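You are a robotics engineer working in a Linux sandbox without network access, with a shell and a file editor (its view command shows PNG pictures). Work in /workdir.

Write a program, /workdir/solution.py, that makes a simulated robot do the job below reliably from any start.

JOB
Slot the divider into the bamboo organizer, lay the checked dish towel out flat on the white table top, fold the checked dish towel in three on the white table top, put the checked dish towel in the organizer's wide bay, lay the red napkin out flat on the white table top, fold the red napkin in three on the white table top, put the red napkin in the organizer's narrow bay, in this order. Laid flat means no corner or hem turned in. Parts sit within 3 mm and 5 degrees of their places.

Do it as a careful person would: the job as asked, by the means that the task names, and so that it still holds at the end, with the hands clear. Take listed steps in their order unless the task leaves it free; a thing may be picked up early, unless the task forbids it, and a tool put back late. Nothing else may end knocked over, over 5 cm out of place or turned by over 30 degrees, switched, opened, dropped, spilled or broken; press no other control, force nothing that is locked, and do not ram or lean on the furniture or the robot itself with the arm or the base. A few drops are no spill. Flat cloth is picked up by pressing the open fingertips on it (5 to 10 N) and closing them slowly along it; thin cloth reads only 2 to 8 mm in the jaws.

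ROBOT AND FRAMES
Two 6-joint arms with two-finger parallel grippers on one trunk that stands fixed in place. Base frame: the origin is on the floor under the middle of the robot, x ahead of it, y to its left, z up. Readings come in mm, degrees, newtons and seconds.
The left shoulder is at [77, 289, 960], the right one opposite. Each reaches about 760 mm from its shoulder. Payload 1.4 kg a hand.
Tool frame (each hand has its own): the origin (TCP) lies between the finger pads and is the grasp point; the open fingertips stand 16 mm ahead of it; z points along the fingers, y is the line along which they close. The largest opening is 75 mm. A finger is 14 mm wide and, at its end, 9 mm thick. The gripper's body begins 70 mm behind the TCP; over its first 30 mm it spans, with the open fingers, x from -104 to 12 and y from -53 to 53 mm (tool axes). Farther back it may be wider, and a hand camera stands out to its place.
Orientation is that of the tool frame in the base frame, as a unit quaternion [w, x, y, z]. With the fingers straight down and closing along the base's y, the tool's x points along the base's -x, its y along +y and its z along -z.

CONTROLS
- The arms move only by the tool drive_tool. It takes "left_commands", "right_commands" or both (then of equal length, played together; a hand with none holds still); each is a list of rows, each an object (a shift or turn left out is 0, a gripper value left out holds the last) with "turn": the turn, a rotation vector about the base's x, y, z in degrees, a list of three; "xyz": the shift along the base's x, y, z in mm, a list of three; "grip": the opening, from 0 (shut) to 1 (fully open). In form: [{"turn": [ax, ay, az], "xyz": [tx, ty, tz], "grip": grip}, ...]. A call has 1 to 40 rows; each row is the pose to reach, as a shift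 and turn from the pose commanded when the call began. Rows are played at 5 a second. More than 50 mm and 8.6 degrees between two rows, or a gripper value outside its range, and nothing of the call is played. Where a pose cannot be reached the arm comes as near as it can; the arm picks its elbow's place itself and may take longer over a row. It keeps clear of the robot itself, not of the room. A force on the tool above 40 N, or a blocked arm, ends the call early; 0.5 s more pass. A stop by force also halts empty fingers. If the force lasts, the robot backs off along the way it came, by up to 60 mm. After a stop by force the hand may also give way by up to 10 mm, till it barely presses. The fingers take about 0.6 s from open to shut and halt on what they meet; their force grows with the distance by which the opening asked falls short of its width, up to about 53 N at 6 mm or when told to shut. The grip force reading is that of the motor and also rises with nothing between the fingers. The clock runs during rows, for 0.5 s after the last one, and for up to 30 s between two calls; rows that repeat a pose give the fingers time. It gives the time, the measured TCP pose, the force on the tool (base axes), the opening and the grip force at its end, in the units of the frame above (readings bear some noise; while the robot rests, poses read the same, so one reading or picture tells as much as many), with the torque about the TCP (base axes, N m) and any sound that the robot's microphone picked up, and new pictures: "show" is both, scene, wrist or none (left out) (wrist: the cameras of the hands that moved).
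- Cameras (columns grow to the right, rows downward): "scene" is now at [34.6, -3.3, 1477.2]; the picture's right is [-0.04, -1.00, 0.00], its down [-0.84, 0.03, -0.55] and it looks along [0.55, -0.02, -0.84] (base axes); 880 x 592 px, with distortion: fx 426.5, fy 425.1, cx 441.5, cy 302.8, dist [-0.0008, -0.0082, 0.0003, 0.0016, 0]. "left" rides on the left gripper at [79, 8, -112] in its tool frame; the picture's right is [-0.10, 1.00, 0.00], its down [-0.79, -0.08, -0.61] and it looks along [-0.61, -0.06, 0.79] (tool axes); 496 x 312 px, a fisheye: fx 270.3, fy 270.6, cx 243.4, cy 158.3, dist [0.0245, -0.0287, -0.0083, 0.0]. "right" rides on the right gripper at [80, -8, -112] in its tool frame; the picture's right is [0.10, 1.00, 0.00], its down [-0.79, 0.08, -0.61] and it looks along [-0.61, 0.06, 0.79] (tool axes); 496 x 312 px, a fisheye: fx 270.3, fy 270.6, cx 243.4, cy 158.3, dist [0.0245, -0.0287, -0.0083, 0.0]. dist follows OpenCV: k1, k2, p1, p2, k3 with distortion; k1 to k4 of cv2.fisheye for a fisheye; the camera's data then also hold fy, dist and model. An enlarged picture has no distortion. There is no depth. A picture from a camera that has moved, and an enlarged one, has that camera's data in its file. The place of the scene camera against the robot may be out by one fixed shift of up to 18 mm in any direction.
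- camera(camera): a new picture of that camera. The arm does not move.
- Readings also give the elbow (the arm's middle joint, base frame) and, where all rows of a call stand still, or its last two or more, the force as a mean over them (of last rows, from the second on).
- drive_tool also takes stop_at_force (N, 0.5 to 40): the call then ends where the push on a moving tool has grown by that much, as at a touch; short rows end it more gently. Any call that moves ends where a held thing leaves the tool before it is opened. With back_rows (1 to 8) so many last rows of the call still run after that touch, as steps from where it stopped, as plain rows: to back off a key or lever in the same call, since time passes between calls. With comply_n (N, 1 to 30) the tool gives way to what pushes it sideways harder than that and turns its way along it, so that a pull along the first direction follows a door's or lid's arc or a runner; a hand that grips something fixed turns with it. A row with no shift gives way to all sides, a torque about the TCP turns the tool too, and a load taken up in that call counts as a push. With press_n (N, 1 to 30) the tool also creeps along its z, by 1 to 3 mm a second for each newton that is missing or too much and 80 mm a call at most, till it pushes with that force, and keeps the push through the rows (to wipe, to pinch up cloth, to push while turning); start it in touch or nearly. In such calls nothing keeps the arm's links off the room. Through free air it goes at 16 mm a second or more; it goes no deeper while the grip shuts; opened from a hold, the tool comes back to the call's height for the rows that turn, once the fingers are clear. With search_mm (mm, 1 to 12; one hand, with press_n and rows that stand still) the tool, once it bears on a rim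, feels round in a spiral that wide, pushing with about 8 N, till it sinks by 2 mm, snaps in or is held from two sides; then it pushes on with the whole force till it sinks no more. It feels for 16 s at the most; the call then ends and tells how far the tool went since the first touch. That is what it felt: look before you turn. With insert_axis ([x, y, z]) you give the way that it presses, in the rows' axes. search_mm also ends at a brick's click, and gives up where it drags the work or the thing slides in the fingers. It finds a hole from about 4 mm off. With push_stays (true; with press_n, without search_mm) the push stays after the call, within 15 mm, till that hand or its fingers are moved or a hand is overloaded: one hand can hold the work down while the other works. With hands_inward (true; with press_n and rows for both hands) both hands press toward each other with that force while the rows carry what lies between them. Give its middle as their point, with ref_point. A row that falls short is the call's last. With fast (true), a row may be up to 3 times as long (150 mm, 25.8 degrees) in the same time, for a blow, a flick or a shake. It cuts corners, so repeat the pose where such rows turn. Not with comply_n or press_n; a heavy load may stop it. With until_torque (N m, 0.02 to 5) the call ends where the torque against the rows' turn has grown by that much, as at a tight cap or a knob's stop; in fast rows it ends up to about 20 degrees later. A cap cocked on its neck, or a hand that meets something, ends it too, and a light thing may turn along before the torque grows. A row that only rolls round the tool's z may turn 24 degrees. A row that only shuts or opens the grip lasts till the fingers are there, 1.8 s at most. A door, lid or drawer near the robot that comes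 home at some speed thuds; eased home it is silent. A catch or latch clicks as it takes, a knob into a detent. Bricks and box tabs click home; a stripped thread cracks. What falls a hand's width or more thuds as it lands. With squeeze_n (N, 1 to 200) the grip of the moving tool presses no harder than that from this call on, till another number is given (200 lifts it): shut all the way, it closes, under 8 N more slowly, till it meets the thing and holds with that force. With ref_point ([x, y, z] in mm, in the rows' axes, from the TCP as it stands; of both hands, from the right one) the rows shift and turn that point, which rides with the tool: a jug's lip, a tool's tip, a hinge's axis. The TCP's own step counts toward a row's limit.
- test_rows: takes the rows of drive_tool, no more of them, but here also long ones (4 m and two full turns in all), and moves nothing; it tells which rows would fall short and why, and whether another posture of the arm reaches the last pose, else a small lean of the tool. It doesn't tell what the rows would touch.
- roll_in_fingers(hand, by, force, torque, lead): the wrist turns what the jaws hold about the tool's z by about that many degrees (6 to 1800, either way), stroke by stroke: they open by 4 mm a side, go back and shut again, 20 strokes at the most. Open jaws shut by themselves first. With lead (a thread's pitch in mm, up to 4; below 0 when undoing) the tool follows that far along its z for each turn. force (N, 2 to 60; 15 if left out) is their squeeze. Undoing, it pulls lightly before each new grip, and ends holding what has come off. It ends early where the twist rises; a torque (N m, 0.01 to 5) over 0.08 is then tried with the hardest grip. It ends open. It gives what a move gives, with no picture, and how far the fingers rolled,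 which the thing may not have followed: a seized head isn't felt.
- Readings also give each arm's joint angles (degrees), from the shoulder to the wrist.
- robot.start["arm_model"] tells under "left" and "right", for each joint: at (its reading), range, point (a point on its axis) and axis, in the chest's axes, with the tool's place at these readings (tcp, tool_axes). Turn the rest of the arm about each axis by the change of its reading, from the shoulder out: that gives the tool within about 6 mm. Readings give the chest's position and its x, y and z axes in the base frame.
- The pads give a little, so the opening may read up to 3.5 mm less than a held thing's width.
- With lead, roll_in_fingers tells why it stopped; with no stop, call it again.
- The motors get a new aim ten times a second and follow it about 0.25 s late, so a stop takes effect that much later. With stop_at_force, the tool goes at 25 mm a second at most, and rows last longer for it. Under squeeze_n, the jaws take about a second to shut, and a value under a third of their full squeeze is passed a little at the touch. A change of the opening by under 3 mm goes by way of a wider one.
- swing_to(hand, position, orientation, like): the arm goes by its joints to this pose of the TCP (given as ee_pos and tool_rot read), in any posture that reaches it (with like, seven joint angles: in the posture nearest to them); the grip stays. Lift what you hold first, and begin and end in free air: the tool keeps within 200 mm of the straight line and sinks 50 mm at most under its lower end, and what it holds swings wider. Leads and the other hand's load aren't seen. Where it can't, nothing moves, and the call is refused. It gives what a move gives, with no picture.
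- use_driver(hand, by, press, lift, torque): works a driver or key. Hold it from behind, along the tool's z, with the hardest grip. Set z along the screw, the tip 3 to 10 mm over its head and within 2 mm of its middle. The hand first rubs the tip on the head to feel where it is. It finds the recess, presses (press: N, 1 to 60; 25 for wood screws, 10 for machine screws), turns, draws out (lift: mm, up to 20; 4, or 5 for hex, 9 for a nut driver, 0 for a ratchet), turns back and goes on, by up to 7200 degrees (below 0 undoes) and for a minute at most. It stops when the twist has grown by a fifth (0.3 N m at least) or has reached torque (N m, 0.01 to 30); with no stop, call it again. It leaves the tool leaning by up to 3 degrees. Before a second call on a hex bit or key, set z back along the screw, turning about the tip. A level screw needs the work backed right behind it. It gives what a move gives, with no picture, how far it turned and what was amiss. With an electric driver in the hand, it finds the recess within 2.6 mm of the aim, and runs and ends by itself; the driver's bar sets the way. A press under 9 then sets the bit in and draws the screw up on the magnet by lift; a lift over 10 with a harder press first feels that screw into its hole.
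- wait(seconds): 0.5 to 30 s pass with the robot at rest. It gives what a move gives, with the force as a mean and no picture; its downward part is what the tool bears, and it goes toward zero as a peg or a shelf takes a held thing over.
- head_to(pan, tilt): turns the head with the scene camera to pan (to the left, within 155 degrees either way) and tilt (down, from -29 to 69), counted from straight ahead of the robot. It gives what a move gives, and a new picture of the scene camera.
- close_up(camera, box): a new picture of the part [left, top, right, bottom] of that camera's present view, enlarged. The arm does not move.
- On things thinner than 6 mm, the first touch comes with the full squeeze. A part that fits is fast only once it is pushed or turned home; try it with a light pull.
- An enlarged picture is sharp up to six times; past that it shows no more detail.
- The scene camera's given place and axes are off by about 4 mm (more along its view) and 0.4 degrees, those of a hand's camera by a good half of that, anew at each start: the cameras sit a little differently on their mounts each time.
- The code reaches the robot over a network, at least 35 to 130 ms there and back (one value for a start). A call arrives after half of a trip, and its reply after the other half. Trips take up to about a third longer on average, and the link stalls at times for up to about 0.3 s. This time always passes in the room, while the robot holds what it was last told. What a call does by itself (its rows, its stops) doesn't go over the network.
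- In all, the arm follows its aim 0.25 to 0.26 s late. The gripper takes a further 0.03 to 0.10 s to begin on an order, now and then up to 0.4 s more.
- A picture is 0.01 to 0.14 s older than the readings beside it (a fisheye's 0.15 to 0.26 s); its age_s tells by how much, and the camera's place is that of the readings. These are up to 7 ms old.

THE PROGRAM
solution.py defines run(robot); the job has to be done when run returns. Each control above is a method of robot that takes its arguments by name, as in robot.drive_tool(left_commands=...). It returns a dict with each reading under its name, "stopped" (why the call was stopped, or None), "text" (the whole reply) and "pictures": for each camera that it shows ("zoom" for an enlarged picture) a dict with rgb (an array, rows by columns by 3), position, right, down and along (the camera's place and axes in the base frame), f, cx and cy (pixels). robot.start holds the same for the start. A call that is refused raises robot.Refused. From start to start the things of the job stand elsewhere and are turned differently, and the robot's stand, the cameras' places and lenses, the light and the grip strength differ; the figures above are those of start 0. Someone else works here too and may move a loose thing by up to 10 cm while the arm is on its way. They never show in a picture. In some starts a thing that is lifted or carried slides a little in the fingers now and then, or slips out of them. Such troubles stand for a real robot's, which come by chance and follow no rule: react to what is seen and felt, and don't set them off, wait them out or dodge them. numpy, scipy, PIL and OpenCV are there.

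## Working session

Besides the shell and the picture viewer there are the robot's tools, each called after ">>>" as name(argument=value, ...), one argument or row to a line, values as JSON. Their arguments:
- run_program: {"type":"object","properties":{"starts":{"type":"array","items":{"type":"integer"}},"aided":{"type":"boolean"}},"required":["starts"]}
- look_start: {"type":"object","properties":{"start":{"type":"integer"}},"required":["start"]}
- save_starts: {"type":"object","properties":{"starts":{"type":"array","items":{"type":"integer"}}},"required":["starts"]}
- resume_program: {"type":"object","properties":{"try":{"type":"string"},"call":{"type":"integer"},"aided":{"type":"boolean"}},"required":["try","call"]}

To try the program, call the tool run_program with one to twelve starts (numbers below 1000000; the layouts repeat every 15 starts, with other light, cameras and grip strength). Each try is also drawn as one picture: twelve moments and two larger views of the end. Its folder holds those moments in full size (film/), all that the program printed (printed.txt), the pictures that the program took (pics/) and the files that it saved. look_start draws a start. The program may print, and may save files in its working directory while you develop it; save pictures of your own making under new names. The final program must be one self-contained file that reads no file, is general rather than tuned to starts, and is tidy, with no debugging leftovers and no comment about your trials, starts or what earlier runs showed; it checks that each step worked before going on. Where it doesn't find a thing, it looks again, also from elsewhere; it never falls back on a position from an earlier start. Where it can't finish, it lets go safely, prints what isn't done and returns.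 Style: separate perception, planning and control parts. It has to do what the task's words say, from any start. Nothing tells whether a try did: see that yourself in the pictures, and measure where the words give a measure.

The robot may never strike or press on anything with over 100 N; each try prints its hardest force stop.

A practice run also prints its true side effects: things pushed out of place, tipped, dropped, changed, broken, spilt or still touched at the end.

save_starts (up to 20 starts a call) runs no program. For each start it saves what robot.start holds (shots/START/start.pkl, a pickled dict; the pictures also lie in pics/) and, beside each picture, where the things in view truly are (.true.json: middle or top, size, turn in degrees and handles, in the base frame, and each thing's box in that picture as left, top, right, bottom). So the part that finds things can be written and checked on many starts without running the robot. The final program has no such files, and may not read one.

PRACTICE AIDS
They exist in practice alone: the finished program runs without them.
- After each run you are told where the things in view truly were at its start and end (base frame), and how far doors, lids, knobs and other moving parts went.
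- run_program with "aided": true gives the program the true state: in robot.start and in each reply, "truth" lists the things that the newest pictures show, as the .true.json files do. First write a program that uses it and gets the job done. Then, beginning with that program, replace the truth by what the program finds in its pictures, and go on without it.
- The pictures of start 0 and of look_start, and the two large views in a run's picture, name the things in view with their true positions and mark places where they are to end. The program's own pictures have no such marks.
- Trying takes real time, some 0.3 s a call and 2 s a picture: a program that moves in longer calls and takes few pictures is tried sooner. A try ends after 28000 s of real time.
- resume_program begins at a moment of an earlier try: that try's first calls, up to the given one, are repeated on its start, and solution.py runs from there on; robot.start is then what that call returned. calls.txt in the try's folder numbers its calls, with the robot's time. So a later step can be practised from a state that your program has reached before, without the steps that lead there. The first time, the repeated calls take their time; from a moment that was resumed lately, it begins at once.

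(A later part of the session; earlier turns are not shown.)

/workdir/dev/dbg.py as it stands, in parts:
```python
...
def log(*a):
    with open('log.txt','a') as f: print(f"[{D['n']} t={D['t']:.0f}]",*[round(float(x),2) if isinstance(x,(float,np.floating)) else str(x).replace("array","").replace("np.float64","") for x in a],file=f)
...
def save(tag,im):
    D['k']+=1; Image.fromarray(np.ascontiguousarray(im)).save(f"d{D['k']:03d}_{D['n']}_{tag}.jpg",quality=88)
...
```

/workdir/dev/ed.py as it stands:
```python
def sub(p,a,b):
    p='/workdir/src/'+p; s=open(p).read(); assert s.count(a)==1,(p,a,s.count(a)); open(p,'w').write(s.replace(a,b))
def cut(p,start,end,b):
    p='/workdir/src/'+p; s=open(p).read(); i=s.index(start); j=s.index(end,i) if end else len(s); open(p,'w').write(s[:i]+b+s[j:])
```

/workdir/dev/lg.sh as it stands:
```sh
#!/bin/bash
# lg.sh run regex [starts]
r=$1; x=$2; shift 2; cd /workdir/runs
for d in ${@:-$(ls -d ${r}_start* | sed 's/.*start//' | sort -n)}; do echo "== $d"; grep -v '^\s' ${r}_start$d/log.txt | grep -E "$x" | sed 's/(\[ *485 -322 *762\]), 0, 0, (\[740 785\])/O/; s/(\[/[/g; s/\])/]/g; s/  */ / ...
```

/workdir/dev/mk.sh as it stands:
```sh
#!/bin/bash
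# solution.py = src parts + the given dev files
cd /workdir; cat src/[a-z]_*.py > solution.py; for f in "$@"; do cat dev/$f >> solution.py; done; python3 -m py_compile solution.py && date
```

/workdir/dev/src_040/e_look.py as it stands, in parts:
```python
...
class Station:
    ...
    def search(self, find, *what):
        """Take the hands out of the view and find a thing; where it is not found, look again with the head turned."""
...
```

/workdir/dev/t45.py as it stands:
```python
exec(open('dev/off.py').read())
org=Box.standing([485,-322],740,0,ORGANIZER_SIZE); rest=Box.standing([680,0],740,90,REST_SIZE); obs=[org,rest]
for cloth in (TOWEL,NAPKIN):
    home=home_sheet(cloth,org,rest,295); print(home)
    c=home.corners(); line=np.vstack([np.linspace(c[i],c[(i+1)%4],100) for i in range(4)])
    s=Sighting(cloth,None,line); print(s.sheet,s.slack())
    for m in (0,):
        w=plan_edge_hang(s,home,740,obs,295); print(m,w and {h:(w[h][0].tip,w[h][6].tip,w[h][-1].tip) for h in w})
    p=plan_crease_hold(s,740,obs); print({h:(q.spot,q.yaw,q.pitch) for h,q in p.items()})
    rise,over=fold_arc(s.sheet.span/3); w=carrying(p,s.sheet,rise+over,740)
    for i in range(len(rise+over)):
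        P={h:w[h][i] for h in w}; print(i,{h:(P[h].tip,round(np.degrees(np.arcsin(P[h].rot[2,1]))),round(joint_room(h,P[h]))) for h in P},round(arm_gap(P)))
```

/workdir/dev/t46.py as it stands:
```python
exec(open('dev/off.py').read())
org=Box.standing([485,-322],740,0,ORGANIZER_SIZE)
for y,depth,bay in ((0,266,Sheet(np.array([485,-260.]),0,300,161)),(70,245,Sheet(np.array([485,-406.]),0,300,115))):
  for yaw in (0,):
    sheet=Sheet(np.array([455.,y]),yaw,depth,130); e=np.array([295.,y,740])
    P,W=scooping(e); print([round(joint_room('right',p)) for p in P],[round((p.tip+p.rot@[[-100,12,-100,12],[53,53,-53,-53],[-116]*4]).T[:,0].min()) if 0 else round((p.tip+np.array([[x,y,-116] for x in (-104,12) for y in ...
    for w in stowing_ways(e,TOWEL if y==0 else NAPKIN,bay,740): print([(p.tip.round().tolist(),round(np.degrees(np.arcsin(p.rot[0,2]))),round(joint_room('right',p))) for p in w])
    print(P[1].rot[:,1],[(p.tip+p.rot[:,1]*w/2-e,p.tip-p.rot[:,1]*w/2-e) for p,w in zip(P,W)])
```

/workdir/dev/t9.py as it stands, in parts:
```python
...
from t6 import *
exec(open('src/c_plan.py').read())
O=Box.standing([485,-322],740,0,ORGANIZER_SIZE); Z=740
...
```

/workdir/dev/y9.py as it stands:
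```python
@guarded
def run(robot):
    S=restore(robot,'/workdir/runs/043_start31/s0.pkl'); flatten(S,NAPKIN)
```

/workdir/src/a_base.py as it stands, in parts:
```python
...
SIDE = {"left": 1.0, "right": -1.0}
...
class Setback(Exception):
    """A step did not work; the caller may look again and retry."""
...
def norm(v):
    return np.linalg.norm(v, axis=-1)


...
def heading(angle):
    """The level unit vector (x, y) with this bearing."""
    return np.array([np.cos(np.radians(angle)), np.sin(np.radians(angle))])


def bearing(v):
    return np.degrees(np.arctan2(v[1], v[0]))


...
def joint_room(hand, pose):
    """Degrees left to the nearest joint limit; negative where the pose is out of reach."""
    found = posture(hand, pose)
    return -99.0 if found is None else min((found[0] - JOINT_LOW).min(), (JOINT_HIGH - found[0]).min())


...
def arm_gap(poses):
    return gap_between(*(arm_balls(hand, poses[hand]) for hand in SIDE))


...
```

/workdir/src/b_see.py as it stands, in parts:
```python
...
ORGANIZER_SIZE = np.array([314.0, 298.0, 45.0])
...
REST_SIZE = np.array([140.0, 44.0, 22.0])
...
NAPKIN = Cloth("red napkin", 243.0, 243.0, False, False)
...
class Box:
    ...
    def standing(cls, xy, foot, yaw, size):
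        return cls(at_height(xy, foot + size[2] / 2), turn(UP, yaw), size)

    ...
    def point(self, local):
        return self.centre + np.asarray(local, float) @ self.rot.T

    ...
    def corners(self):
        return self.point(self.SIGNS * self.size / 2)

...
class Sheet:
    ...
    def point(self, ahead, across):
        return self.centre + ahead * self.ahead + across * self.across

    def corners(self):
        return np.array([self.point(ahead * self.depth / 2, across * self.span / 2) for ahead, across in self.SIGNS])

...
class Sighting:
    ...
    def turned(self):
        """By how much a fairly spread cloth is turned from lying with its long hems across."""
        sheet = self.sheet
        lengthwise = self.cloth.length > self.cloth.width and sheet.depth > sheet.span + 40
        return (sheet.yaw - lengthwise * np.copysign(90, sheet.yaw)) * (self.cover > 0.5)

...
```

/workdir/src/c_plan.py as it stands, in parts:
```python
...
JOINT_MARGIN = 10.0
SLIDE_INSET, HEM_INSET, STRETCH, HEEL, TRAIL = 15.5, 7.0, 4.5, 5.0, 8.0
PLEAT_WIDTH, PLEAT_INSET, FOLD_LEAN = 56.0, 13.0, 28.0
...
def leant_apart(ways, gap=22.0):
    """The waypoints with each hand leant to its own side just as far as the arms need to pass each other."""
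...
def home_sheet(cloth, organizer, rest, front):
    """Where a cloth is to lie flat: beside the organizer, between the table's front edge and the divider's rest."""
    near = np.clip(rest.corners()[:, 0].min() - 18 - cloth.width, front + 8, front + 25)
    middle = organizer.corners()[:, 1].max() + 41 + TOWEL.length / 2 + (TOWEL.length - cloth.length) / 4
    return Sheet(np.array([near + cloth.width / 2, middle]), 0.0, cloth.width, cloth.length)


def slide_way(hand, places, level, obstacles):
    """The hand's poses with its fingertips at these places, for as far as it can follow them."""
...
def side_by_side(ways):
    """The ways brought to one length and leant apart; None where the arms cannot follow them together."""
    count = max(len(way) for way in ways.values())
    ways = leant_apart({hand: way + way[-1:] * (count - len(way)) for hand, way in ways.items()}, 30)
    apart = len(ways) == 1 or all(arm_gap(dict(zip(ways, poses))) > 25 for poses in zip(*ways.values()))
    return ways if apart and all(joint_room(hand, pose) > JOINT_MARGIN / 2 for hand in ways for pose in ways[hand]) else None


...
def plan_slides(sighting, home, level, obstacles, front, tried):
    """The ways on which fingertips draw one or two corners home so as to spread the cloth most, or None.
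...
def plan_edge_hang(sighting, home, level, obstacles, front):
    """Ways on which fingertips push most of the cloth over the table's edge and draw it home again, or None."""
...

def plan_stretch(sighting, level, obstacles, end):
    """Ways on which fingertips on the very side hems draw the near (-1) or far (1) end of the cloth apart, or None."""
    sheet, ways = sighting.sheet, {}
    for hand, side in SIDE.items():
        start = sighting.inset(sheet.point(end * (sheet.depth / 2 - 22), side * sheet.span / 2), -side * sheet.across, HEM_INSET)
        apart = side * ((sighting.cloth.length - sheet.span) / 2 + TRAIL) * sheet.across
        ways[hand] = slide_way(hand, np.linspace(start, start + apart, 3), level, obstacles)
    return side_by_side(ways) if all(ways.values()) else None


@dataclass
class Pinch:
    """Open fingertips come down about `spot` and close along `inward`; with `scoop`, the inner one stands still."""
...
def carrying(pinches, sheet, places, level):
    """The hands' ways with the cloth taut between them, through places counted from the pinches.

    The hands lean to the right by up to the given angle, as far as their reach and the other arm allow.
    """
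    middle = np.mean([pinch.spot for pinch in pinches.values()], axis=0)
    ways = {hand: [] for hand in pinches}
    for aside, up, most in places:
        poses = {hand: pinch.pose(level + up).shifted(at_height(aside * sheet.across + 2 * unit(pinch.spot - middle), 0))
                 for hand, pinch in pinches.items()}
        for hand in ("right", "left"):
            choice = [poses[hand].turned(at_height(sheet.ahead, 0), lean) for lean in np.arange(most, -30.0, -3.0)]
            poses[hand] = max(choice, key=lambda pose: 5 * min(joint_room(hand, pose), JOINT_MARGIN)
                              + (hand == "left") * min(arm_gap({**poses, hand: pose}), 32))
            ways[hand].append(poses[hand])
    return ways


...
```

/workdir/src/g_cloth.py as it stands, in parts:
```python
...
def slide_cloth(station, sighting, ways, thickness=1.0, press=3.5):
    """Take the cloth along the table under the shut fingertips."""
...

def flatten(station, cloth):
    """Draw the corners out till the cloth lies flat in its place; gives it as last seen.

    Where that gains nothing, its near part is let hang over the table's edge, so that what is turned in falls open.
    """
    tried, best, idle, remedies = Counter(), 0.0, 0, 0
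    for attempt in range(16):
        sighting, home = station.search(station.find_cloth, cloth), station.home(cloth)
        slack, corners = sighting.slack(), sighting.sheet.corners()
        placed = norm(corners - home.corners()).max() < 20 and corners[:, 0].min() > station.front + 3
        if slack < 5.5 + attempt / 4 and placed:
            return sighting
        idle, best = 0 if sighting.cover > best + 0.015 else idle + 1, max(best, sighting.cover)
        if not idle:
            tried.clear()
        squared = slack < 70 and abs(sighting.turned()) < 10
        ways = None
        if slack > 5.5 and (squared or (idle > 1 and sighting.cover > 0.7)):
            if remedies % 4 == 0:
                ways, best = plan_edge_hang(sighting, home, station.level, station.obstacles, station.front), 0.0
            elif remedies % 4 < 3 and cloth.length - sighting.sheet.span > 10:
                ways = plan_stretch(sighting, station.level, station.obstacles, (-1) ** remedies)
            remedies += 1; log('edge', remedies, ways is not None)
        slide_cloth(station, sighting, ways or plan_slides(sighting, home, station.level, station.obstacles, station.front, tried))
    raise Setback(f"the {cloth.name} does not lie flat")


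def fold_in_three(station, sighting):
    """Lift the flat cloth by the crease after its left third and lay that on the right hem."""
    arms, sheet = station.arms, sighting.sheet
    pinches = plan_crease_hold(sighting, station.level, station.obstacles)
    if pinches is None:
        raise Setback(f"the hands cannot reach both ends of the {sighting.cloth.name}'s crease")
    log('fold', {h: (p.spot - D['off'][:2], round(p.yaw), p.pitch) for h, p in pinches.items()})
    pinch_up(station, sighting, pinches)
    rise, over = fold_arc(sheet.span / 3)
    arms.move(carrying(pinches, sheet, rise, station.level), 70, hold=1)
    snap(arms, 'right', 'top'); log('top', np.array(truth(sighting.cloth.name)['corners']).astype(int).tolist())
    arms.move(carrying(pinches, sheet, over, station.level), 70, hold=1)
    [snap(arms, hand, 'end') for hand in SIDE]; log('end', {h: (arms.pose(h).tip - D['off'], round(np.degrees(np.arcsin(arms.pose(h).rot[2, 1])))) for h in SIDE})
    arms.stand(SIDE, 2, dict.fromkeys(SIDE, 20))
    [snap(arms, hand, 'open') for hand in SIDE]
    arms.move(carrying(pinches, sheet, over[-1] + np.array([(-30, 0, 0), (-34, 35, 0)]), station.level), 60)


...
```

```bash
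cd /workdir; W=200 dev/lg.sh 044 'look|edge|slide|SETB|match' ; python3 dev/sh.py 044 look 6 260 260; cat dev/sh.py
```

```text
== 31
[2 t=289] look red cover 0.81 c [462. 74.3] [242.4 198.3] yaw -1.63 slack 46.42 fold 115.26 | true [[341, 175, 743], [334, -27, 741], [574, -31, 741], [582, 167, 744]] 749.0
[2 t=289] edge 1 True
[2 t=289] slide {'left': ([530. , 144.1], [517.4, 192.3]), 'right': ([520.4, 3.4], [511.3, -0.8])}
[7 t=299] match left [0. 6.] 0.96 z -2.38 off [ 0.9 -6. ]
[8 t=299] match right [-1. -1.] 0.97 z -4.29 off [1.8 2.5]
[17 t=318] look red cover 0.83 c [445.3 95.6] [241.2 204. ] yaw -2.69 slack 46.32 fold 120.97 | true [[320, -4, 741], [560, -13, 741], [570, 185, 741], [327, 201, 743]] 747.0
[17 t=318] edge 2 True
[17 t=318] slide {'left': ([355.9, 191.4], [357.3, 219.3]), 'right': ([345.7, 9.1], [344.5, -18.5])}
[22 t=327] match left [-1. 5.] 0.97 z -1.45 off [-0.7 -5.6]
[23 t=327] match right [0. 0.] 0.98 z -3.71 off [0.8 0.5]
[33 t=340] look red cover 0.83 c [442.4 104.4] [242.4 202.8] yaw -6.18 slack 47.85 fold 119.81 | true [[311, 13, 741], [551, -10, 741], [573, 185, 741], [331, 219, 741]] 746.0
[33 t=340] edge 3 True
[33 t=340] slide {'left': ([555.4, 180.5], [558.5, 208.7]), 'right': ([533. , 4.4], [529.7, -23.4])}
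[38 t=350] match left [-3. 5.] 0.98 z -2.27 off [ 3.5 -5.7]
[39 t=350] match right [-1. 0.] 0.98 z -4.33 off [ 1.4 -0.2]
[49 t=364] look red cover 0.84 c [445.4 95.4] [242.7 203.5] yaw -8.25 slack 40.94 fold 120.48 | true [[310, 9, 741], [550, -25, 741], [580, 175, 741], [338, 213, 741]] 746.0
[49 t=364] edge 4 False
[49 t=364] slide {'left': ([568.1, 160.4], [558.4, 203.5]), 'right': ([331.9, 28.5], [335.9, -12.9])}
[54 t=372] match left [-3. 5.] 0.98 z -2.19 off [ 2.8 -5.2]
[55 t=372] match right [0. 1.] 0.98 z -3.8 off [ 0.5 -1.7]
[64 t=385] look red cover 0.77 c [449.8 101.5] [235.1 191.6] yaw 4.64 slack 51.45 fold 108.55 | true [[325, 185, 742], [333, -15, 741], [569, 14, 741], [565, 216, 741]] 748.0
[64 t=385] edge 5 True
[64 t=385] slide {'left': ([506.1, 177.4], [517.4, 192.3]), 'right': ([512.8, 40.6], [511.3, -0.8])}
[69 t=395] match left [-2. 3.] 0.98 z -2.62 off [ 2. -2.9]
[70 t=395] match right [-1. 0.] 0.98 z -5.22 off [4.3 2. ]
[79 t=414] look red cover 0.82 c [452.5 104.2] [238.9 202.4] yaw -3.15 slack 41.5 fold 119.4 | true [[327, 4, 741], [565, -5, 741], [576, 196, 741], [336, 207, 745]] 750.0
[79 t=414] edge 6 True
[79 t=414] slide {'left': ([365. , 199.1], [366.7, 227.8]), 'right': ([353.3, 18.3], [351.9, -10.1])}
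[84 t=423] match left [-1. 4.] 0.98 z -1.36 off [ 2.1 -4. ]
[85 t=423] match right [0. 0.] 0.97 z -3.62 off [ 0. -0.7]
[94 t=435] look red cover 0.83 c [449.8 113.3] [241.4 201.7] yaw -7.11 slack 44.57 fold 118.66 | true [[317, 22, 741], [556, -2, 741], [580, 195, 741], [340, 227, 741]] 748.0
[94 t=435] edge 7 True
[94 t=435] slide {'left': ([563.8, 189.1], [567.4, 217.9]), 'right': ([540.2, 9.7], [538.5, -4.6])}
[99 t=444] match left [-3. 5.] 0.99 z -1.87 off [ 4.2 -5. ]
[100 t=444] match right [-1. 2.] 0.98 z -3.9 off [ 1.1 -0.8]
[109 t=457] look red cover 0.83 c [451.6 117.8] [242.1 202.8] yaw -5.02 slack 40.61 fold 119.81 | true [[320, 23, 741], [560, 4, 741], [582, 205, 741], [339, 227, 741]] 746.0
[109 t=457] edge 8 False
[109 t=457] slide {'left': ([551.8, 23.2], [555.8, -0.1]), 'right': ([341.1, 42.7], [335.9, -12.9])}
[114 t=466] match left [-2. 0.] 0.98 z -3.27 off [ 2. -1.4]
[115 t=466] match right [0. 1.] 0.98 z -4.05 off [ 0.7 -0.4]
[120 t=473] look red cover 0.84 c [447.9 80.8] [243.6 202.2] yaw -0.45 slack 43.76 fold 119.24 | true [[326, 182, 741], [323, -24, 741], [566, -22, 741], [570, 177, 741]] 746.0
[120 t=473] edge 9 True
[120 t=473] slide {'left': ([515.1, 155. ], [517.4, 192.3]), 'right': ([507.8, 9.1], [511.3, -0.8])}
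[125 t=484] match left [-1. 5.] 0.97 z -2.26 off [ 0.1 -5.9]
[126 t=484] match right [-3. 0.] 0.98 z -4.48 off [2.9 0.8]
[135 t=503] look red cover 0.83 c [447.2 98.5] [241.3 204. ] yaw -0.82 slack 42.62 fold 120.97 | true [[326, 199, 741], [326, -5, 741], [566, -7, 741], [568, 194, 741]] 747.0
[135 t=503] edge 10 True
[135 t=503] slide {'left': ([354.6, 192.2], [355.1, 220.1]), 'right': ([350.5, 8.7], [350.2, -19. ])}
[141 t=512] match left [0. 5.] 0.98 z -1.34 off [-0.4 -5.2]
[142 t=512] match right [-1. 2.] 0.97 z -3.47 off [ 0.8 -1.7]
[151 t=524] look red cover 0.84 c [443.4 88.4] [243.5 203. ] yaw 2.15 slack 44.6 fold 119.96 | true [[317, 185, 741], [325, -22, 741], [568, -9, 741], [560, 190, 741]] 748.0
[151 t=524] edge 11 True
[151 t=524] slide {'left': ([544.6, 181.4], [543.6, 209.6]), 'right': ([549.3, 1. ], [550.2, -27. ])}
[156 t=534] match left [-3. 4.] 0.98 z -1.57 off [ 2.1 -4.4]
[157 t=534] match right [-1. -1.] 0.98 z -4.37 off [1.9 1.6]
[166 t=546] look red cover 0.85 c [447.3 93.7] [244.9 203.7] yaw 5.66 slack 39.93 fold 120.71 | true [[315, 182, 741], [335, -23, 741], [578, 3, 741], [558, 206, 741]] 748.0
[166 t=546] edge 12 False
[166 t=546] slide {'left': ([552. , 188.8], [558.4, 203.5]), 'right': ([332.3, 171.8], [331. , 209.1])}
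[173 t=559] match left [-4. 4.] 0.99 z -1.88 off [ 3.9 -4.4]
[174 t=559] match right [3. 2.] 0.97 z -7.16 off [-3.5 -1.9]
[183 t=574] look red cover 0.84 c [443.5 115.8] [245.5 203. ] yaw -1.6 slack 40.04 fold 119.96 | true [[324, 221, 741], [318, 14, 741], [562, 10, 741], [565, 215, 741]] 746.0
[183 t=574] edge 13 True
[183 t=574] slide {'left': ([513.2, 188.3], [517.4, 192.3]), 'right': ([508. , 39.7], [516.7, -2.8])}
[189 t=585] match left [0. 4.] 0.97 z -2.35 off [ 0.8 -3.4]
[190 t=585] match right [-4. 0.] 0.96 z -4.72 off [5.5 1.5]
[199 t=602] look red cover 0.82 c [444.8 87.4] [238.4 202.8] yaw 3.76 slack inf fold 119.84 | true [[329, 181, 752], [328, -22, 741], [569, -2, 741], [554, 200, 741]] 759.0
[199 t=602] slide {'left': ([351.3, 165.6], [337.2, 202.7]), 'right': ([555.1, 17.3], [554.7, -0.1])}
[205 t=614] match left [-1. 5.] 0.97 z -1.24 off [ 1.3 -4.5]
[206 t=614] match right [ 2. -1.] 0.98 z -5.79 off [0.8 3.4]
[215 t=628] look red cover 0.79 c [455.1 91.2] [237.1 194.5] yaw -2.8 slack 48.54 fold 111.46 | true [[334, -2, 741], [571, -18, 741], [572, 184, 742], [335, 201, 741]] 747.0
[215 t=628] edge 14 True
[215 t=628] slide {'left': ([368.1, 190.4], [369.8, 223.1]), 'right': ([357.7, 10.5], [356.3, -22. ])}
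[220 t=637] match left [-1. 4.] 0.98 z -1.16 off [ 0.3 -4.2]
[221 t=637] match right [-1. 2.] 0.97 z -3.58 off [ 1. -1.2]
[230 t=649] look red cover 0.79 c [450.8 107.3] [235.6 195.2] yaw -8.44 slack 47.75 fold 112.25 | true [[321, 22, 741], [555, -13, 741], [576, 187, 742], [338, 221, 741]] 753.0
[230 t=649] edge 15 True
[230 t=649] slide {'left': ([563.6, 180.8], [568.3, 212.6]), 'right': ([533.7, 3.1], [528.5, -28.2])}
[235 t=658] match left [-3. 4.] 0.98 z -1.77 off [ 3.7 -3.5]
[236 t=658] match right [-1. 0.] 0.98 z -3.81 off [1.9 0.1]
[242 t=667] SETBACK the red napkin does not lie flat
(1560, 780)
import sys,glob,os,re
from PIL import Image, ImageDraw
# sh.py run regex cols cellw cellh [starts]  -> one row group per start
run,rx,cols,w,h=sys.argv[1],sys.argv[2],*map(int,sys.argv[3:6]); starts=sys.argv[6:]
dirs=[f'/workdir/runs/{run}_start{s}' for s in starts] or sorted(glob.glob(f'/workdir/runs/{run}_start*'),key=lambda d:int(d.split('start')[1]))
cells=[]
for d in dirs:
    fs=[f for f in sorted(glob.glob(d+'/d*.jpg')) if re.search(rx,os.path.basename(f))]
    a,b=(os.environ.get('R','0:999').split(':')); fs=fs[int(a):int(b) if b else None]
    cells+=fs+([None]*(-len(fs)%cols) if not os.environ.get('PACK') else [])
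S=Image.new('RGB',(cols*w,h*((len(cells)+cols-1)//cols))); D=ImageDraw.Draw(S)
for k,f in enumerate(cells):
    if not f: continue
    im=Image.open(f); s=min(w/im.width,h/im.height); S.paste(im.resize((int(im.width*s),int(im.height*s)),Image.LANCZOS),(k%cols*w,k//cols*h))
    t=f.split('start')[1].split('/')[0]+' '+os.path.basename(f)[5:-4]; D.rectangle([k%cols*w,k//cols*h,k%cols*w+6*len(t),k//cols*h+11],fill=0); D.text((k%cols*w+1,k//cols*h),t,fill=(0,255,0))
S.save('/workdir/dev/s.png'); print(S.size)
```

View /workdir/dev/s.png

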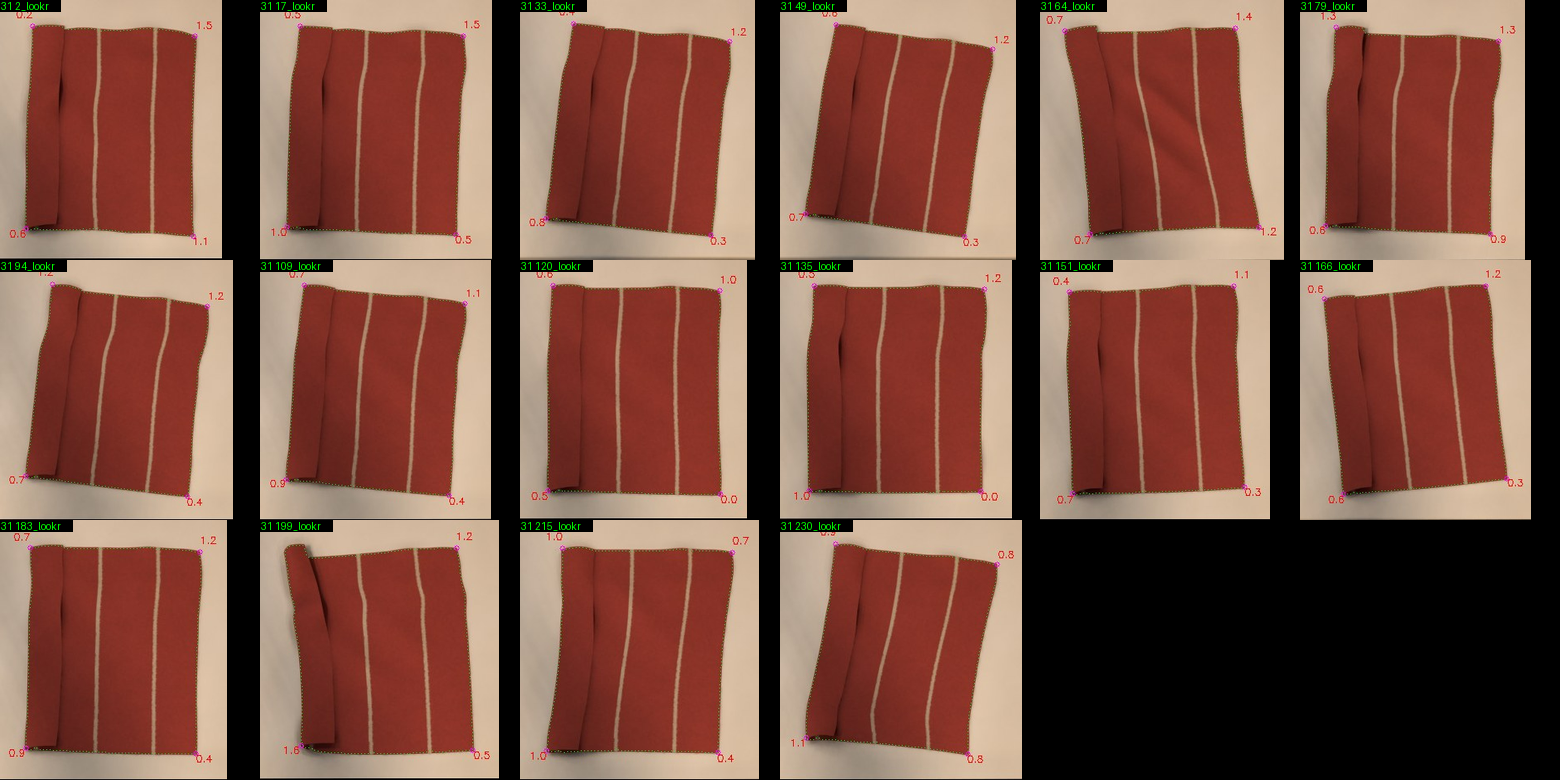

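```bash
cd /workdir; ls runs/044_start31/pics | head -30; python3 - <<'E'
from PIL import Image
import glob
fs=sorted(glob.glob('runs/044_start31/pics/*zoom*.png')); ls=sorted(glob.glob('runs/044_start31/pics/*left*.png'))
print(len(fs),len(ls),Image.open(fs[0]).size)
S=Image.new('RGB',(1600,1100))
for i,f in enumerate([fs[1],fs[13]]):
    im=Image.open(f); S.paste(im.resize((800,int(800*im.height/im.width))),(800*i,0))
for i,f in enumerate([ls[2],ls[3]]):
    im=Image.open(f); S.paste(im.resize((800,503)),(800*i,597))
S.save('dev/s.png')
E
```

```text
210_zoom.json
210_zoom.png
211_scene.json
211_scene.png
212_zoom.json
212_zoom.png
217_left.json
217_left.png
218_right.json
218_right.png
227_scene.json
227_scene.png
228_zoom.json
228_zoom.png
233_left.json
233_left.png
234_right.json
234_right.png
244_scene.json
244_scene.png
245_zoom.json
245_zoom.png
250_left.json
250_left.png
251_right.json
251_right.png
261_scene.json
261_scene.png
262_zoom.json
262_zoom.png
17 16 (880, 587)
```

View /workdir/dev/s.png

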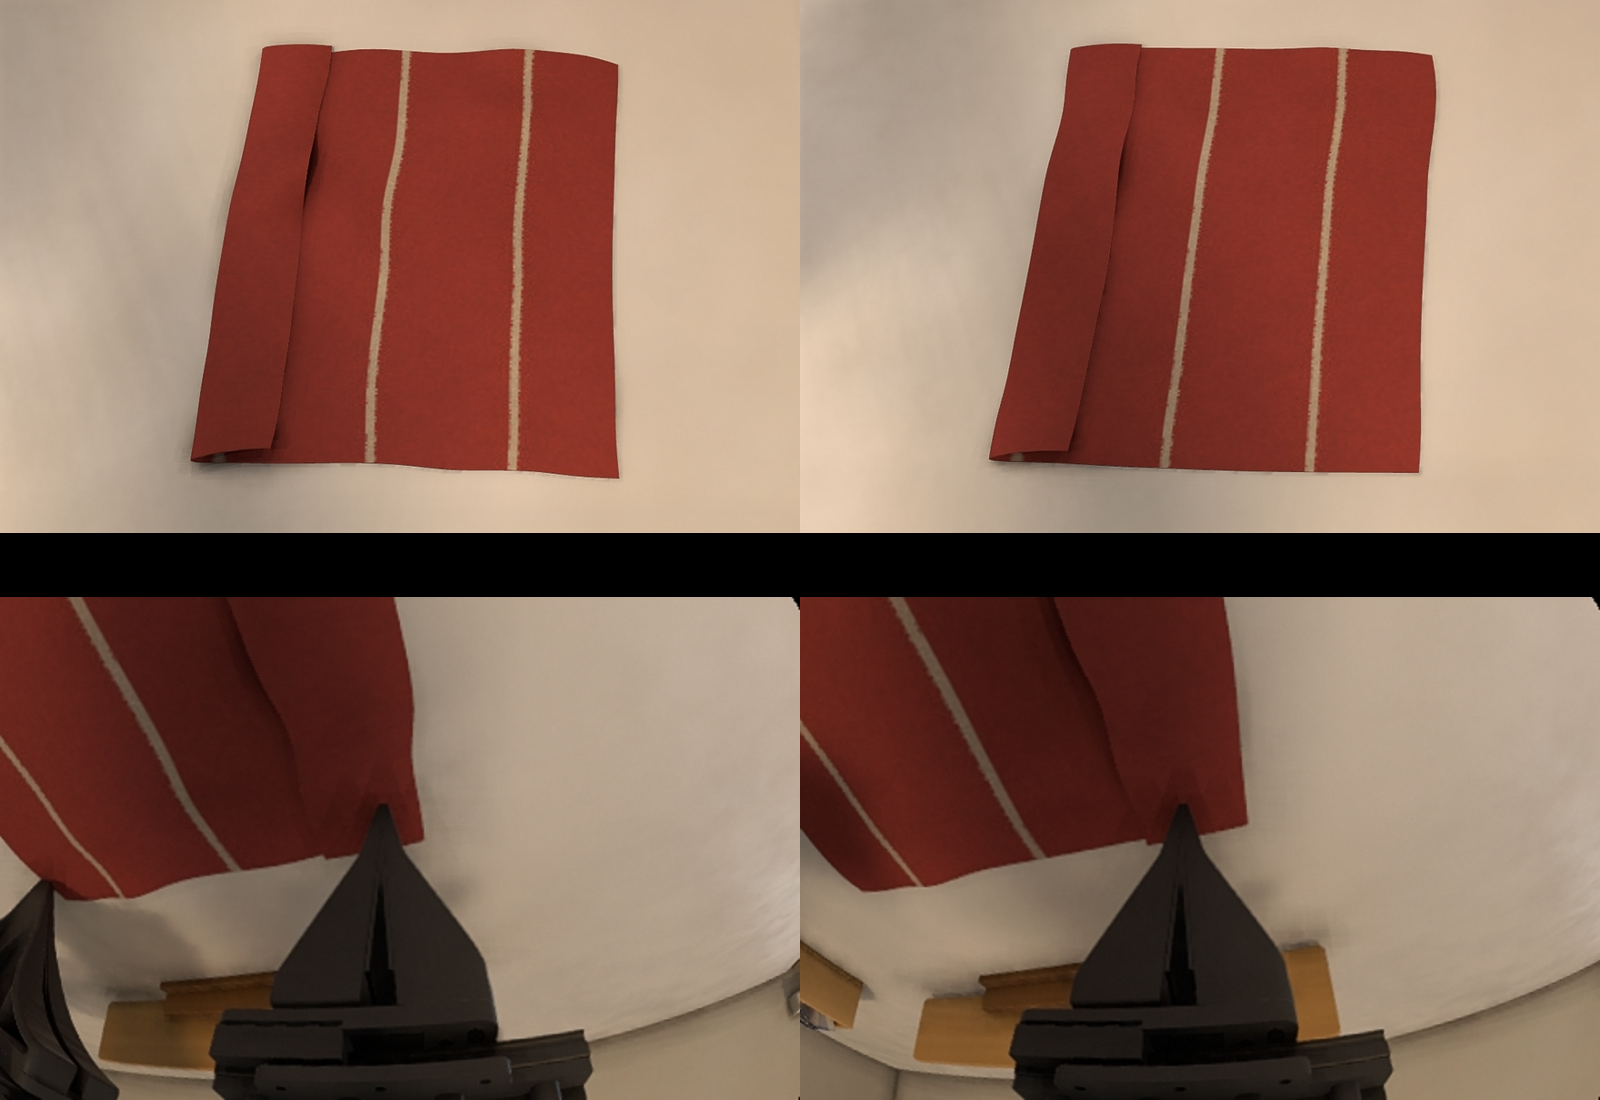

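```bash
cd /workdir; python3 - <<'E'
exec(open('dev/ed.py').read())
cut('c_plan.py','def plan_stretch(','@dataclass\nclass Pinch','''def plan_quarter_turn(sighting, home, level, obstacles):
    """Ways on which fingertips near two opposite corners swing the cloth round till its left hem is the near one, or None."""
    sheet, ways, shares = sighting.sheet, {}, np.linspace(0, 1, 9)
    for hand, side in SIDE.items():
        spoke = sheet.point(side * 0.36 * sheet.depth, side * 0.36 * sheet.span) - sheet.centre
        places = [sheet.centre + share * (home.centre - sheet.centre)
                  + norm(spoke) * heading(bearing(spoke) + share * (94 - sheet.yaw)) for share in shares]
        ways[hand] = slide_way(hand, places, level, obstacles)
        if len(ways[hand]) < len(places):
            return None
    return side_by_side(ways)


''')
sub('c_plan.py','SLIDE_INSET, HEM_INSET, STRETCH, HEEL, TRAIL = 15.5, 7.0, 4.5, 5.0, 8.0','SLIDE_INSET, STRETCH, HEEL, TRAIL = 15.5, 4.5, 5.0, 8.0')
sub('c_plan.py','''min(arm_gap({**poses, hand: pose}), 32))''','''min(arm_gap({**poses, hand: pose}), 23))''')
cut('g_cloth.py','def flatten(','def fold_in_three','''def flatten(station, cloth):
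    """Draw the corners out till the cloth lies flat in its place; gives it as last seen.

    What is still turned in then is let hang over the table's edge, where it falls open; a square cloth is turned
    to bring each of its hems there.
    """
    tried, best, idle, hung = Counter(), 0.0, 0, False
    for attempt in range(20):
        sighting, home = station.search(station.find_cloth, cloth), station.home(cloth)
        slack, sheet, scene = sighting.slack(), sighting.sheet, (station.level, station.obstacles)
        placed = norm(sheet.corners() - home.corners()).max() < 20 and sheet.corners()[:, 0].min() > station.front + 3
        if slack < 5.5 + attempt / 4 and placed:
            return sighting
        idle, best = 0 if sighting.cover > best + 0.015 else idle + 1, max(best, sighting.cover)
        if not idle:
            tried.clear()
        squared = slack < 70 and abs(sighting.turned()) < 10
        ways = None
        if slack > 5.5 and (squared or (idle > 1 and sighting.cover > 0.7)):
            narrow = cloth.length - sheet.span > 18 and cloth.width - sheet.depth < 10
            if cloth.length == cloth.width and (narrow or hung and slack > 15):
                ways, hung = plan_quarter_turn(sighting, home, *scene), False; log('edge turn', ways is not None)
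            elif not hung or idle > 3:
                ways, hung, best = plan_edge_hang(sighting, home, *scene, station.front), True, 0.0; log('edge hang', ways is not None)
        slide_cloth(station, sighting, ways or plan_slides(sighting, home, *scene, station.front, tried))
    raise Setback(f"the {cloth.name} does not lie flat")


''')
E
sed -i 's/for m in (0,):/print(plan_quarter_turn(s,home,740,obs) is not None)\n    for m in (0,):/' dev/t45.py; head -12 dev/t45.py | tail -5; cat dev/off.py; dev/mk.sh dbg.py y9.py; python3 dev/t45.py; python3 dev/t46.py | tail -22
```

```text
    for m in (0,):
        w=plan_edge_hang(s,home,740,obs,295); print(m,w and {h:(w[h][0].tip,w[h][6].tip,w[h][-1].tip) for h in w})
    p=plan_crease_hold(s,740,obs); print({h:(q.spot,q.yaw,q.pitch) for h,q in p.items()})
    rise,over=fold_arc(s.sheet.span/3); w=carrying(p,s.sheet,rise+over,740)
    for i in range(len(rise+over)):
import glob,json,os,pickle
from PIL import Image
src=''.join(open(f'/workdir/src/{n}').read() for n in sorted(os.listdir('/workdir/src')) if n[0] in 'abc' and n.endswith('.py')); exec(src)
np.set_printoptions(precision=1,suppress=True,linewidth=220)
def load(f):
    d=json.load(open(f.replace('.png','.json'))); d['rgb']=np.array(Image.open(f).convert('RGB')); return Picture(d)
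def zoom_of(run,s,n):
    d=f'/workdir/runs/{run}_start{s}'; zs=[int(l.split()[0]) for l in open(d+'/calls.txt') if l.strip().endswith('close_up')]
    return load(sorted(glob.glob(d+'/pics/*zoom.png'))[zs.index(n)])
def level_of(run,s):
    for l in open(f'/workdir/runs/{run}_start{s}/log.txt'):
        if 'survey' in l: return 740+float(l.split('[')[2].split(']')[0].split()[2])
def looks(run,s,tag='lookc'):
    return [int(f.split('_')[-2]) for f in sorted(glob.glob(f'/workdir/runs/{run}_start{s}/d*{tag}.jpg'))]
def view_of(run,s,n,h=1):
    p=zoom_of(run,s,n); z=level_of(run,s)+h; r=p.rays([[0,0],[879,0],[0,586],[879,586]]); q=p.origin+r*((z-p.origin[2])/r[:,2])[:,None]
    return p,TopView(p,q.min(0),q.max(0),z)
def top_rgb(pic,v):
    px=pic.project(v.points).astype(np.float32); return cv2.remap(pic.rgb,px[...,0],px[...,1],cv2.INTER_LINEAR).astype(np.uint8)
def sheet(ims,cols,w,h):
    S=Image.new('RGB',(cols*w,h*-(-len(ims)//cols)))
    for k,im in enumerate(ims):
        im=Image.fromarray(np.ascontiguousarray(im)); s=min(w/im.width,h/im.height); S.paste(im.resize((int(im.width*s),int(im.height*s)),Image.NEAREST if s>2 else Image.LANCZOS),(k%cols*w,k//cols*h))
    S.save('/workdir/dev/s.png')
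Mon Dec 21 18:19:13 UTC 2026
Sheet(centre=array([451.,  59.]), yaw=0.0, depth=262.0, span=382.0)
Sheet(centre=array([451.,  59.]), yaw=np.float64(-1.5908633618514466e-14), depth=np.float64(262.0), span=np.float64(382.0)) 0.008877362226314744
False
0 {'left': (array([526.9, 225.2, 740. ]), array([323.8, 226.7, 740. ]), array([534.9, 227.2, 740. ])), 'right': (array([ 526.6, -106.1,  740. ]), array([ 323., -107.,  740.]), array([ 534.6, -108.1,  740. ]))}
{'left': (array([572. , 122.7]), np.float64(-1.5908633618514466e-14), np.float64(26.0)), 'right': (array([336. , 122.7]), np.float64(-1.5908633618514466e-14), np.float64(26.0))}
0 {'left': (array([574. , 122.7, 770. ]), 6, 36), 'right': (array([334. , 122.7, 770. ]), 6, 53)} 42
1 {'left': (array([574. , 132.7, 864.3]), -1, 32), 'right': (array([334. , 132.7, 864.3]), 14, 48)} 25
2 {'left': (array([574. ,  97. , 864.3]), 3, 19), 'right': (array([334. ,  97. , 864.3]), 18, 58)} 25
3 {'left': (array([574. ,  34.8, 848.2]), -5, 12), 'right': (array([334. ,  34.8, 848.2]), 22, 57)} 45
4 {'left': (array([574. ,  -4.2, 802.2]), -10, 15), 'right': (array([334. ,  -4.2, 802.2]), 26, 42)} 51
5 {'left': (array([574. , -19.3, 753. ]), -11, 15), 'right': (array([334. , -19.3, 753. ]), 28, 36)} 53
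Sheet(centre=array([441.5,  93.8]), yaw=0.0, depth=243.0, span=243.0)
Sheet(centre=array([441.5,  93.7]), yaw=np.float64(7.106414158193101e-15), depth=np.float64(242.99999999999994), span=np.float64(242.99999999999994)) 0.0002084424484110059
False
0 {'left': (array([507.9, 190.1, 740. ]), array([323.6, 191.3, 740. ]), array([515.9, 192.1, 740. ])), 'right': (array([507.2,  -1. , 740. ]), array([322.3,  -2. , 740. ]), array([515.2,  -3. , 740. ]))}
{'left': (array([553. , 134.2]), np.float64(7.106414158193101e-15), np.float64(32.0)), 'right': (array([336. , 134.2]), np.float64(7.106414158193101e-15), np.float64(26.0))}
0 {'left': (array([555. , 134.2, 770. ]), 6, 56), 'right': (array([334. , 134.2, 770. ]), 6, 50)} 28
1 {'left': (array([555. , 144.2, 818. ]), 14, 50), 'right': (array([334. , 144.2, 818. ]), 14, 55)} 24
2 {'left': (array([555. , 121.6, 818. ]), 12, 47), 'right': (array([334. , 121.6, 818. ]), 18, 60)} 24
3 {'left': (array([555. ,  82.6, 807.9]), 16, 34), 'right': (array([334. ,  82.6, 807.9]), 22, 62)} 23
4 {'left': (array([555. ,  60.7, 779. ]), 20, 24), 'right': (array([334. ,  60.7, 779. ]), 26, 54)} 27
5 {'left': (array([555. ,  51.6, 753. ]), 22, 18), 'right': (array([334. ,  51.6, 753. ]), 28, 49)} 27
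[54, 65, 60, 60, 60, 60] [201, 201, 213, 204, 197, 196] [49, 49, 57, 48, 41, 40]
[([305.0, 0.0, 810.0], 31, 58), ([355.0, 0.0, 993.0], 31, 21)]
[([345.0, -30.0, 1048.0], 31, 10), ([315.0, -260.0, 1048.0], 24, 13), ([290.0, -260.0, 1033.0], 22, 11), ([290.0, -260.0, 981.0], 16, 18)]
[([395.0, -260.0, 938.0], 16, 32), ([475.0, -260.0, 845.0], 0, 24), ([566.0, -260.0, 770.0], 0, 16), ([591.0, -260.0, 760.0], 4, 12)]
[-0.9  0.  -0.4] [(array([-31.,   0.,  45.]), array([37. , -0. , 76.7])), (array([-31.,   0., -19.]), array([37. , -0. , 12.7])), (array([ -9.,   0., -21.]), array([55.3, -0. , 17.6])), (array([-5.,  0., -9.]), array([33.6, -0. , 14.2])), (array([-1.,  0.,  4.]), array([14.4, -0. , 13.3])), (array([6., 0., 9.]), array([6., 0., 9.]))]
[43, 53, 58, 57, 56, 56] [201, 201, 213, 204, 197, 196] [49, 49, 57, 48, 41, 40]
[([305.0, 70.0, 804.0], 31, 47), ([355.0, 70.0, 974.0], 31, 13)]
[([345.0, 40.0, 1029.0], 37, 12), ([315.0, -406.0, 1029.0], 24, 11), ([290.0, -406.0, 1014.0], 20, 15), ([290.0, -406.0, 962.0], 16, 20)]
[([395.0, -406.0, 922.0], 16, 16), ([475.0, -406.0, 836.0], 0, 20), ([556.0, -406.0, 770.0], 0, 20), ([582.0, -406.0, 760.0], 2, 15)]
[-0.9  0.  -0.4] [(array([-31.,   0.,  45.]), array([37. ,  0. , 76.7])), (array([-31.,   0., -19.]), array([37. ,  0. , 12.7])), (array([ -9.,   0., -21.]), array([55.3,  0. , 17.6])), (array([-5.,  0., -9.]), array([33.6,  0. , 14.2])), (array([-1.,  0.,  4.]), array([14.4,  0. , 13.3])), (array([6., 0., 9.]), array([6., 0., 9.]))]
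```

```bash
cd /workdir; cat > dev/t47.py <<'E'
exec(open('dev/off.py').read())
org=Box.standing([485,-322],740,0,ORGANIZER_SIZE); rest=Box.standing([680,0],740,90,REST_SIZE); obs=[org,rest]
home=home_sheet(NAPKIN,org,rest,295); sheet=home; shares=np.linspace(0,1,9); W={}
for hand, side in SIDE.items():
    spoke = sheet.point(side * 0.36 * sheet.depth, side * 0.36 * sheet.span) - sheet.centre
    places = [sheet.centre + norm(spoke) * heading(bearing(spoke) + share * (94 - sheet.yaw)) for share in shares]
    W[hand]=slide_way(hand, places, 740, obs); print(np.array(places).round().tolist(),len(W[hand]))
w=leant_apart(W,30)
print([round(arm_gap(dict(zip(w,p)))) for p in zip(*w.values())],[[round(joint_room(h,p)) for p in w[h]] for h in w])
E
python3 dev/t47.py
```

```text
[[529.0, 181.0], [509.0, 197.0], [487.0, 209.0], [462.0, 216.0], [437.0, 217.0], [412.0, 214.0], [388.0, 205.0], [367.0, 192.0], [348.0, 175.0]] 9
[[354.0, 6.0], [374.0, -10.0], [396.0, -21.0], [421.0, -28.0], [446.0, -30.0], [471.0, -26.0], [495.0, -18.0], [516.0, -5.0], [535.0, 13.0]] 8
[92, 97, 94, 97, 93, 76, 67, 66] [[40, 47, 52, 56, 60, 63, 57, 53], [50, 50, 48, 46, 42, 34, 18, 13]]
```

```bash
cd /workdir; python3 - <<'E'
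exec(open('dev/ed.py').read())
sub('c_plan.py','''    sheet, ways, shares = sighting.sheet, {}, np.linspace(0, 1, 9)
''','''    sheet, ways, shares = sighting.sheet, {}, np.linspace(0, 1, 9)
    drift = home.point(-5, -40) - sheet.centre
''')
sub('c_plan.py','''        places = [sheet.centre + share * (home.centre - sheet.centre)
                  + norm(spoke) * heading(bearing(spoke) + share * (94 - sheet.yaw)) for share in shares]''','''        places = [sheet.centre + share * drift + norm(spoke) * heading(bearing(spoke) + share * (94 - sheet.yaw))
                  for share in shares]''')
E
dev/mk.sh dbg.py y9.py; python3 dev/t45.py | grep -E '^(True|False)'
```

```text
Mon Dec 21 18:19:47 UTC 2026
True
True
```

>>> resume_program(
  try="043_start31",
  call=179,
  aided=true,
)

```text
start 31: the program ran to its end; ended at 355 s after 40 calls; force stops 0; side effects: none; picture: runs/045_start31/film.png
truly, at the start (base frame, mm): bamboo divider middle [677.0, 41.0, 772.0], turned -92.0 degrees; checked dish towel middle [470.0, 49.0, 759.0]; white table top top [635.0, -22.0, 740.0], turned 90.0 degrees; organizer's wide bay top [485.0, -261.0, 744.0], turned 0.0 degrees; red napkin middle [466.0, 353.0, 762.0]; organizer's narrow bay top [485.0, -407.0, 744.0], turned 0.0 degrees; bamboo organizer middle [485.0, -322.0, 762.0], turned 0.0 degrees
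truly, at the end (base frame, mm): bamboo divider middle [677.0, 41.0, 772.0], turned -92.0 degrees; checked dish towel middle [526.0, -263.0, 752.0]; white table top top [635.0, -22.0, 740.0], turned 90.0 degrees; organizer's wide bay top [485.0, -261.0, 744.0], turned 0.0 degrees; red napkin middle [447.0, 92.0, 741.0]; organizer's narrow bay top [485.0, -407.0, 744.0], turned 0.0 degrees; bamboo organizer middle [485.0, -322.0, 762.0], turned 0.0 degrees
```

```bash
cd /workdir; W=130 dev/lg.sh 045 'look|edge|slide|SETB' ; python3 dev/sh.py 045 look 6 260 260
```

```text
== 31
[2 t=289] look red cover 0.81 c [462. 74.3] [242.3 198.3] yaw -1.63 slack 46.32 fold 115.25 | true [[341, 175, 743], [334, -27, 74
[2 t=289] edge turn True
[2 t=289] slide {'left': ([556. , 141.6], [365.1, 133.5]), 'right': ([376.2, 9. ], [519.6, -25.5])}
[18 t=314] look red cover 0.65 c [436.9 48.1] [178.7 201.4] yaw -5.44 slack inf fold 118.38 | true [[333, -37, 747], [526, -75, 74
[18 t=314] slide {'left': ([496.4, 143.7], [558.4, 203.5]), 'right': ([509.5, -49.6], [554.4, -11.7])}
[29 t=334] look red cover 0.81 c [473.2 89.9] [199.6 240.2] yaw -0.46 slack 48.7 fold 157.21 | true [[372, 214, 743], [371, -27, 7
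[29 t=334] edge hang True
[29 t=334] slide {'left': ([518.6, 183.5], [517.4, 192.3]), 'right': ([516.4, -5.7], [516.7, -2.8])}
[40 t=355] look red cover 1.0 c [446.7 93.9] [244.1 242.7] yaw 0.8 slack 3.6 fold 159.74 | true [[323, 211, 741], [330, -30, 741],
(1560, 260)
```

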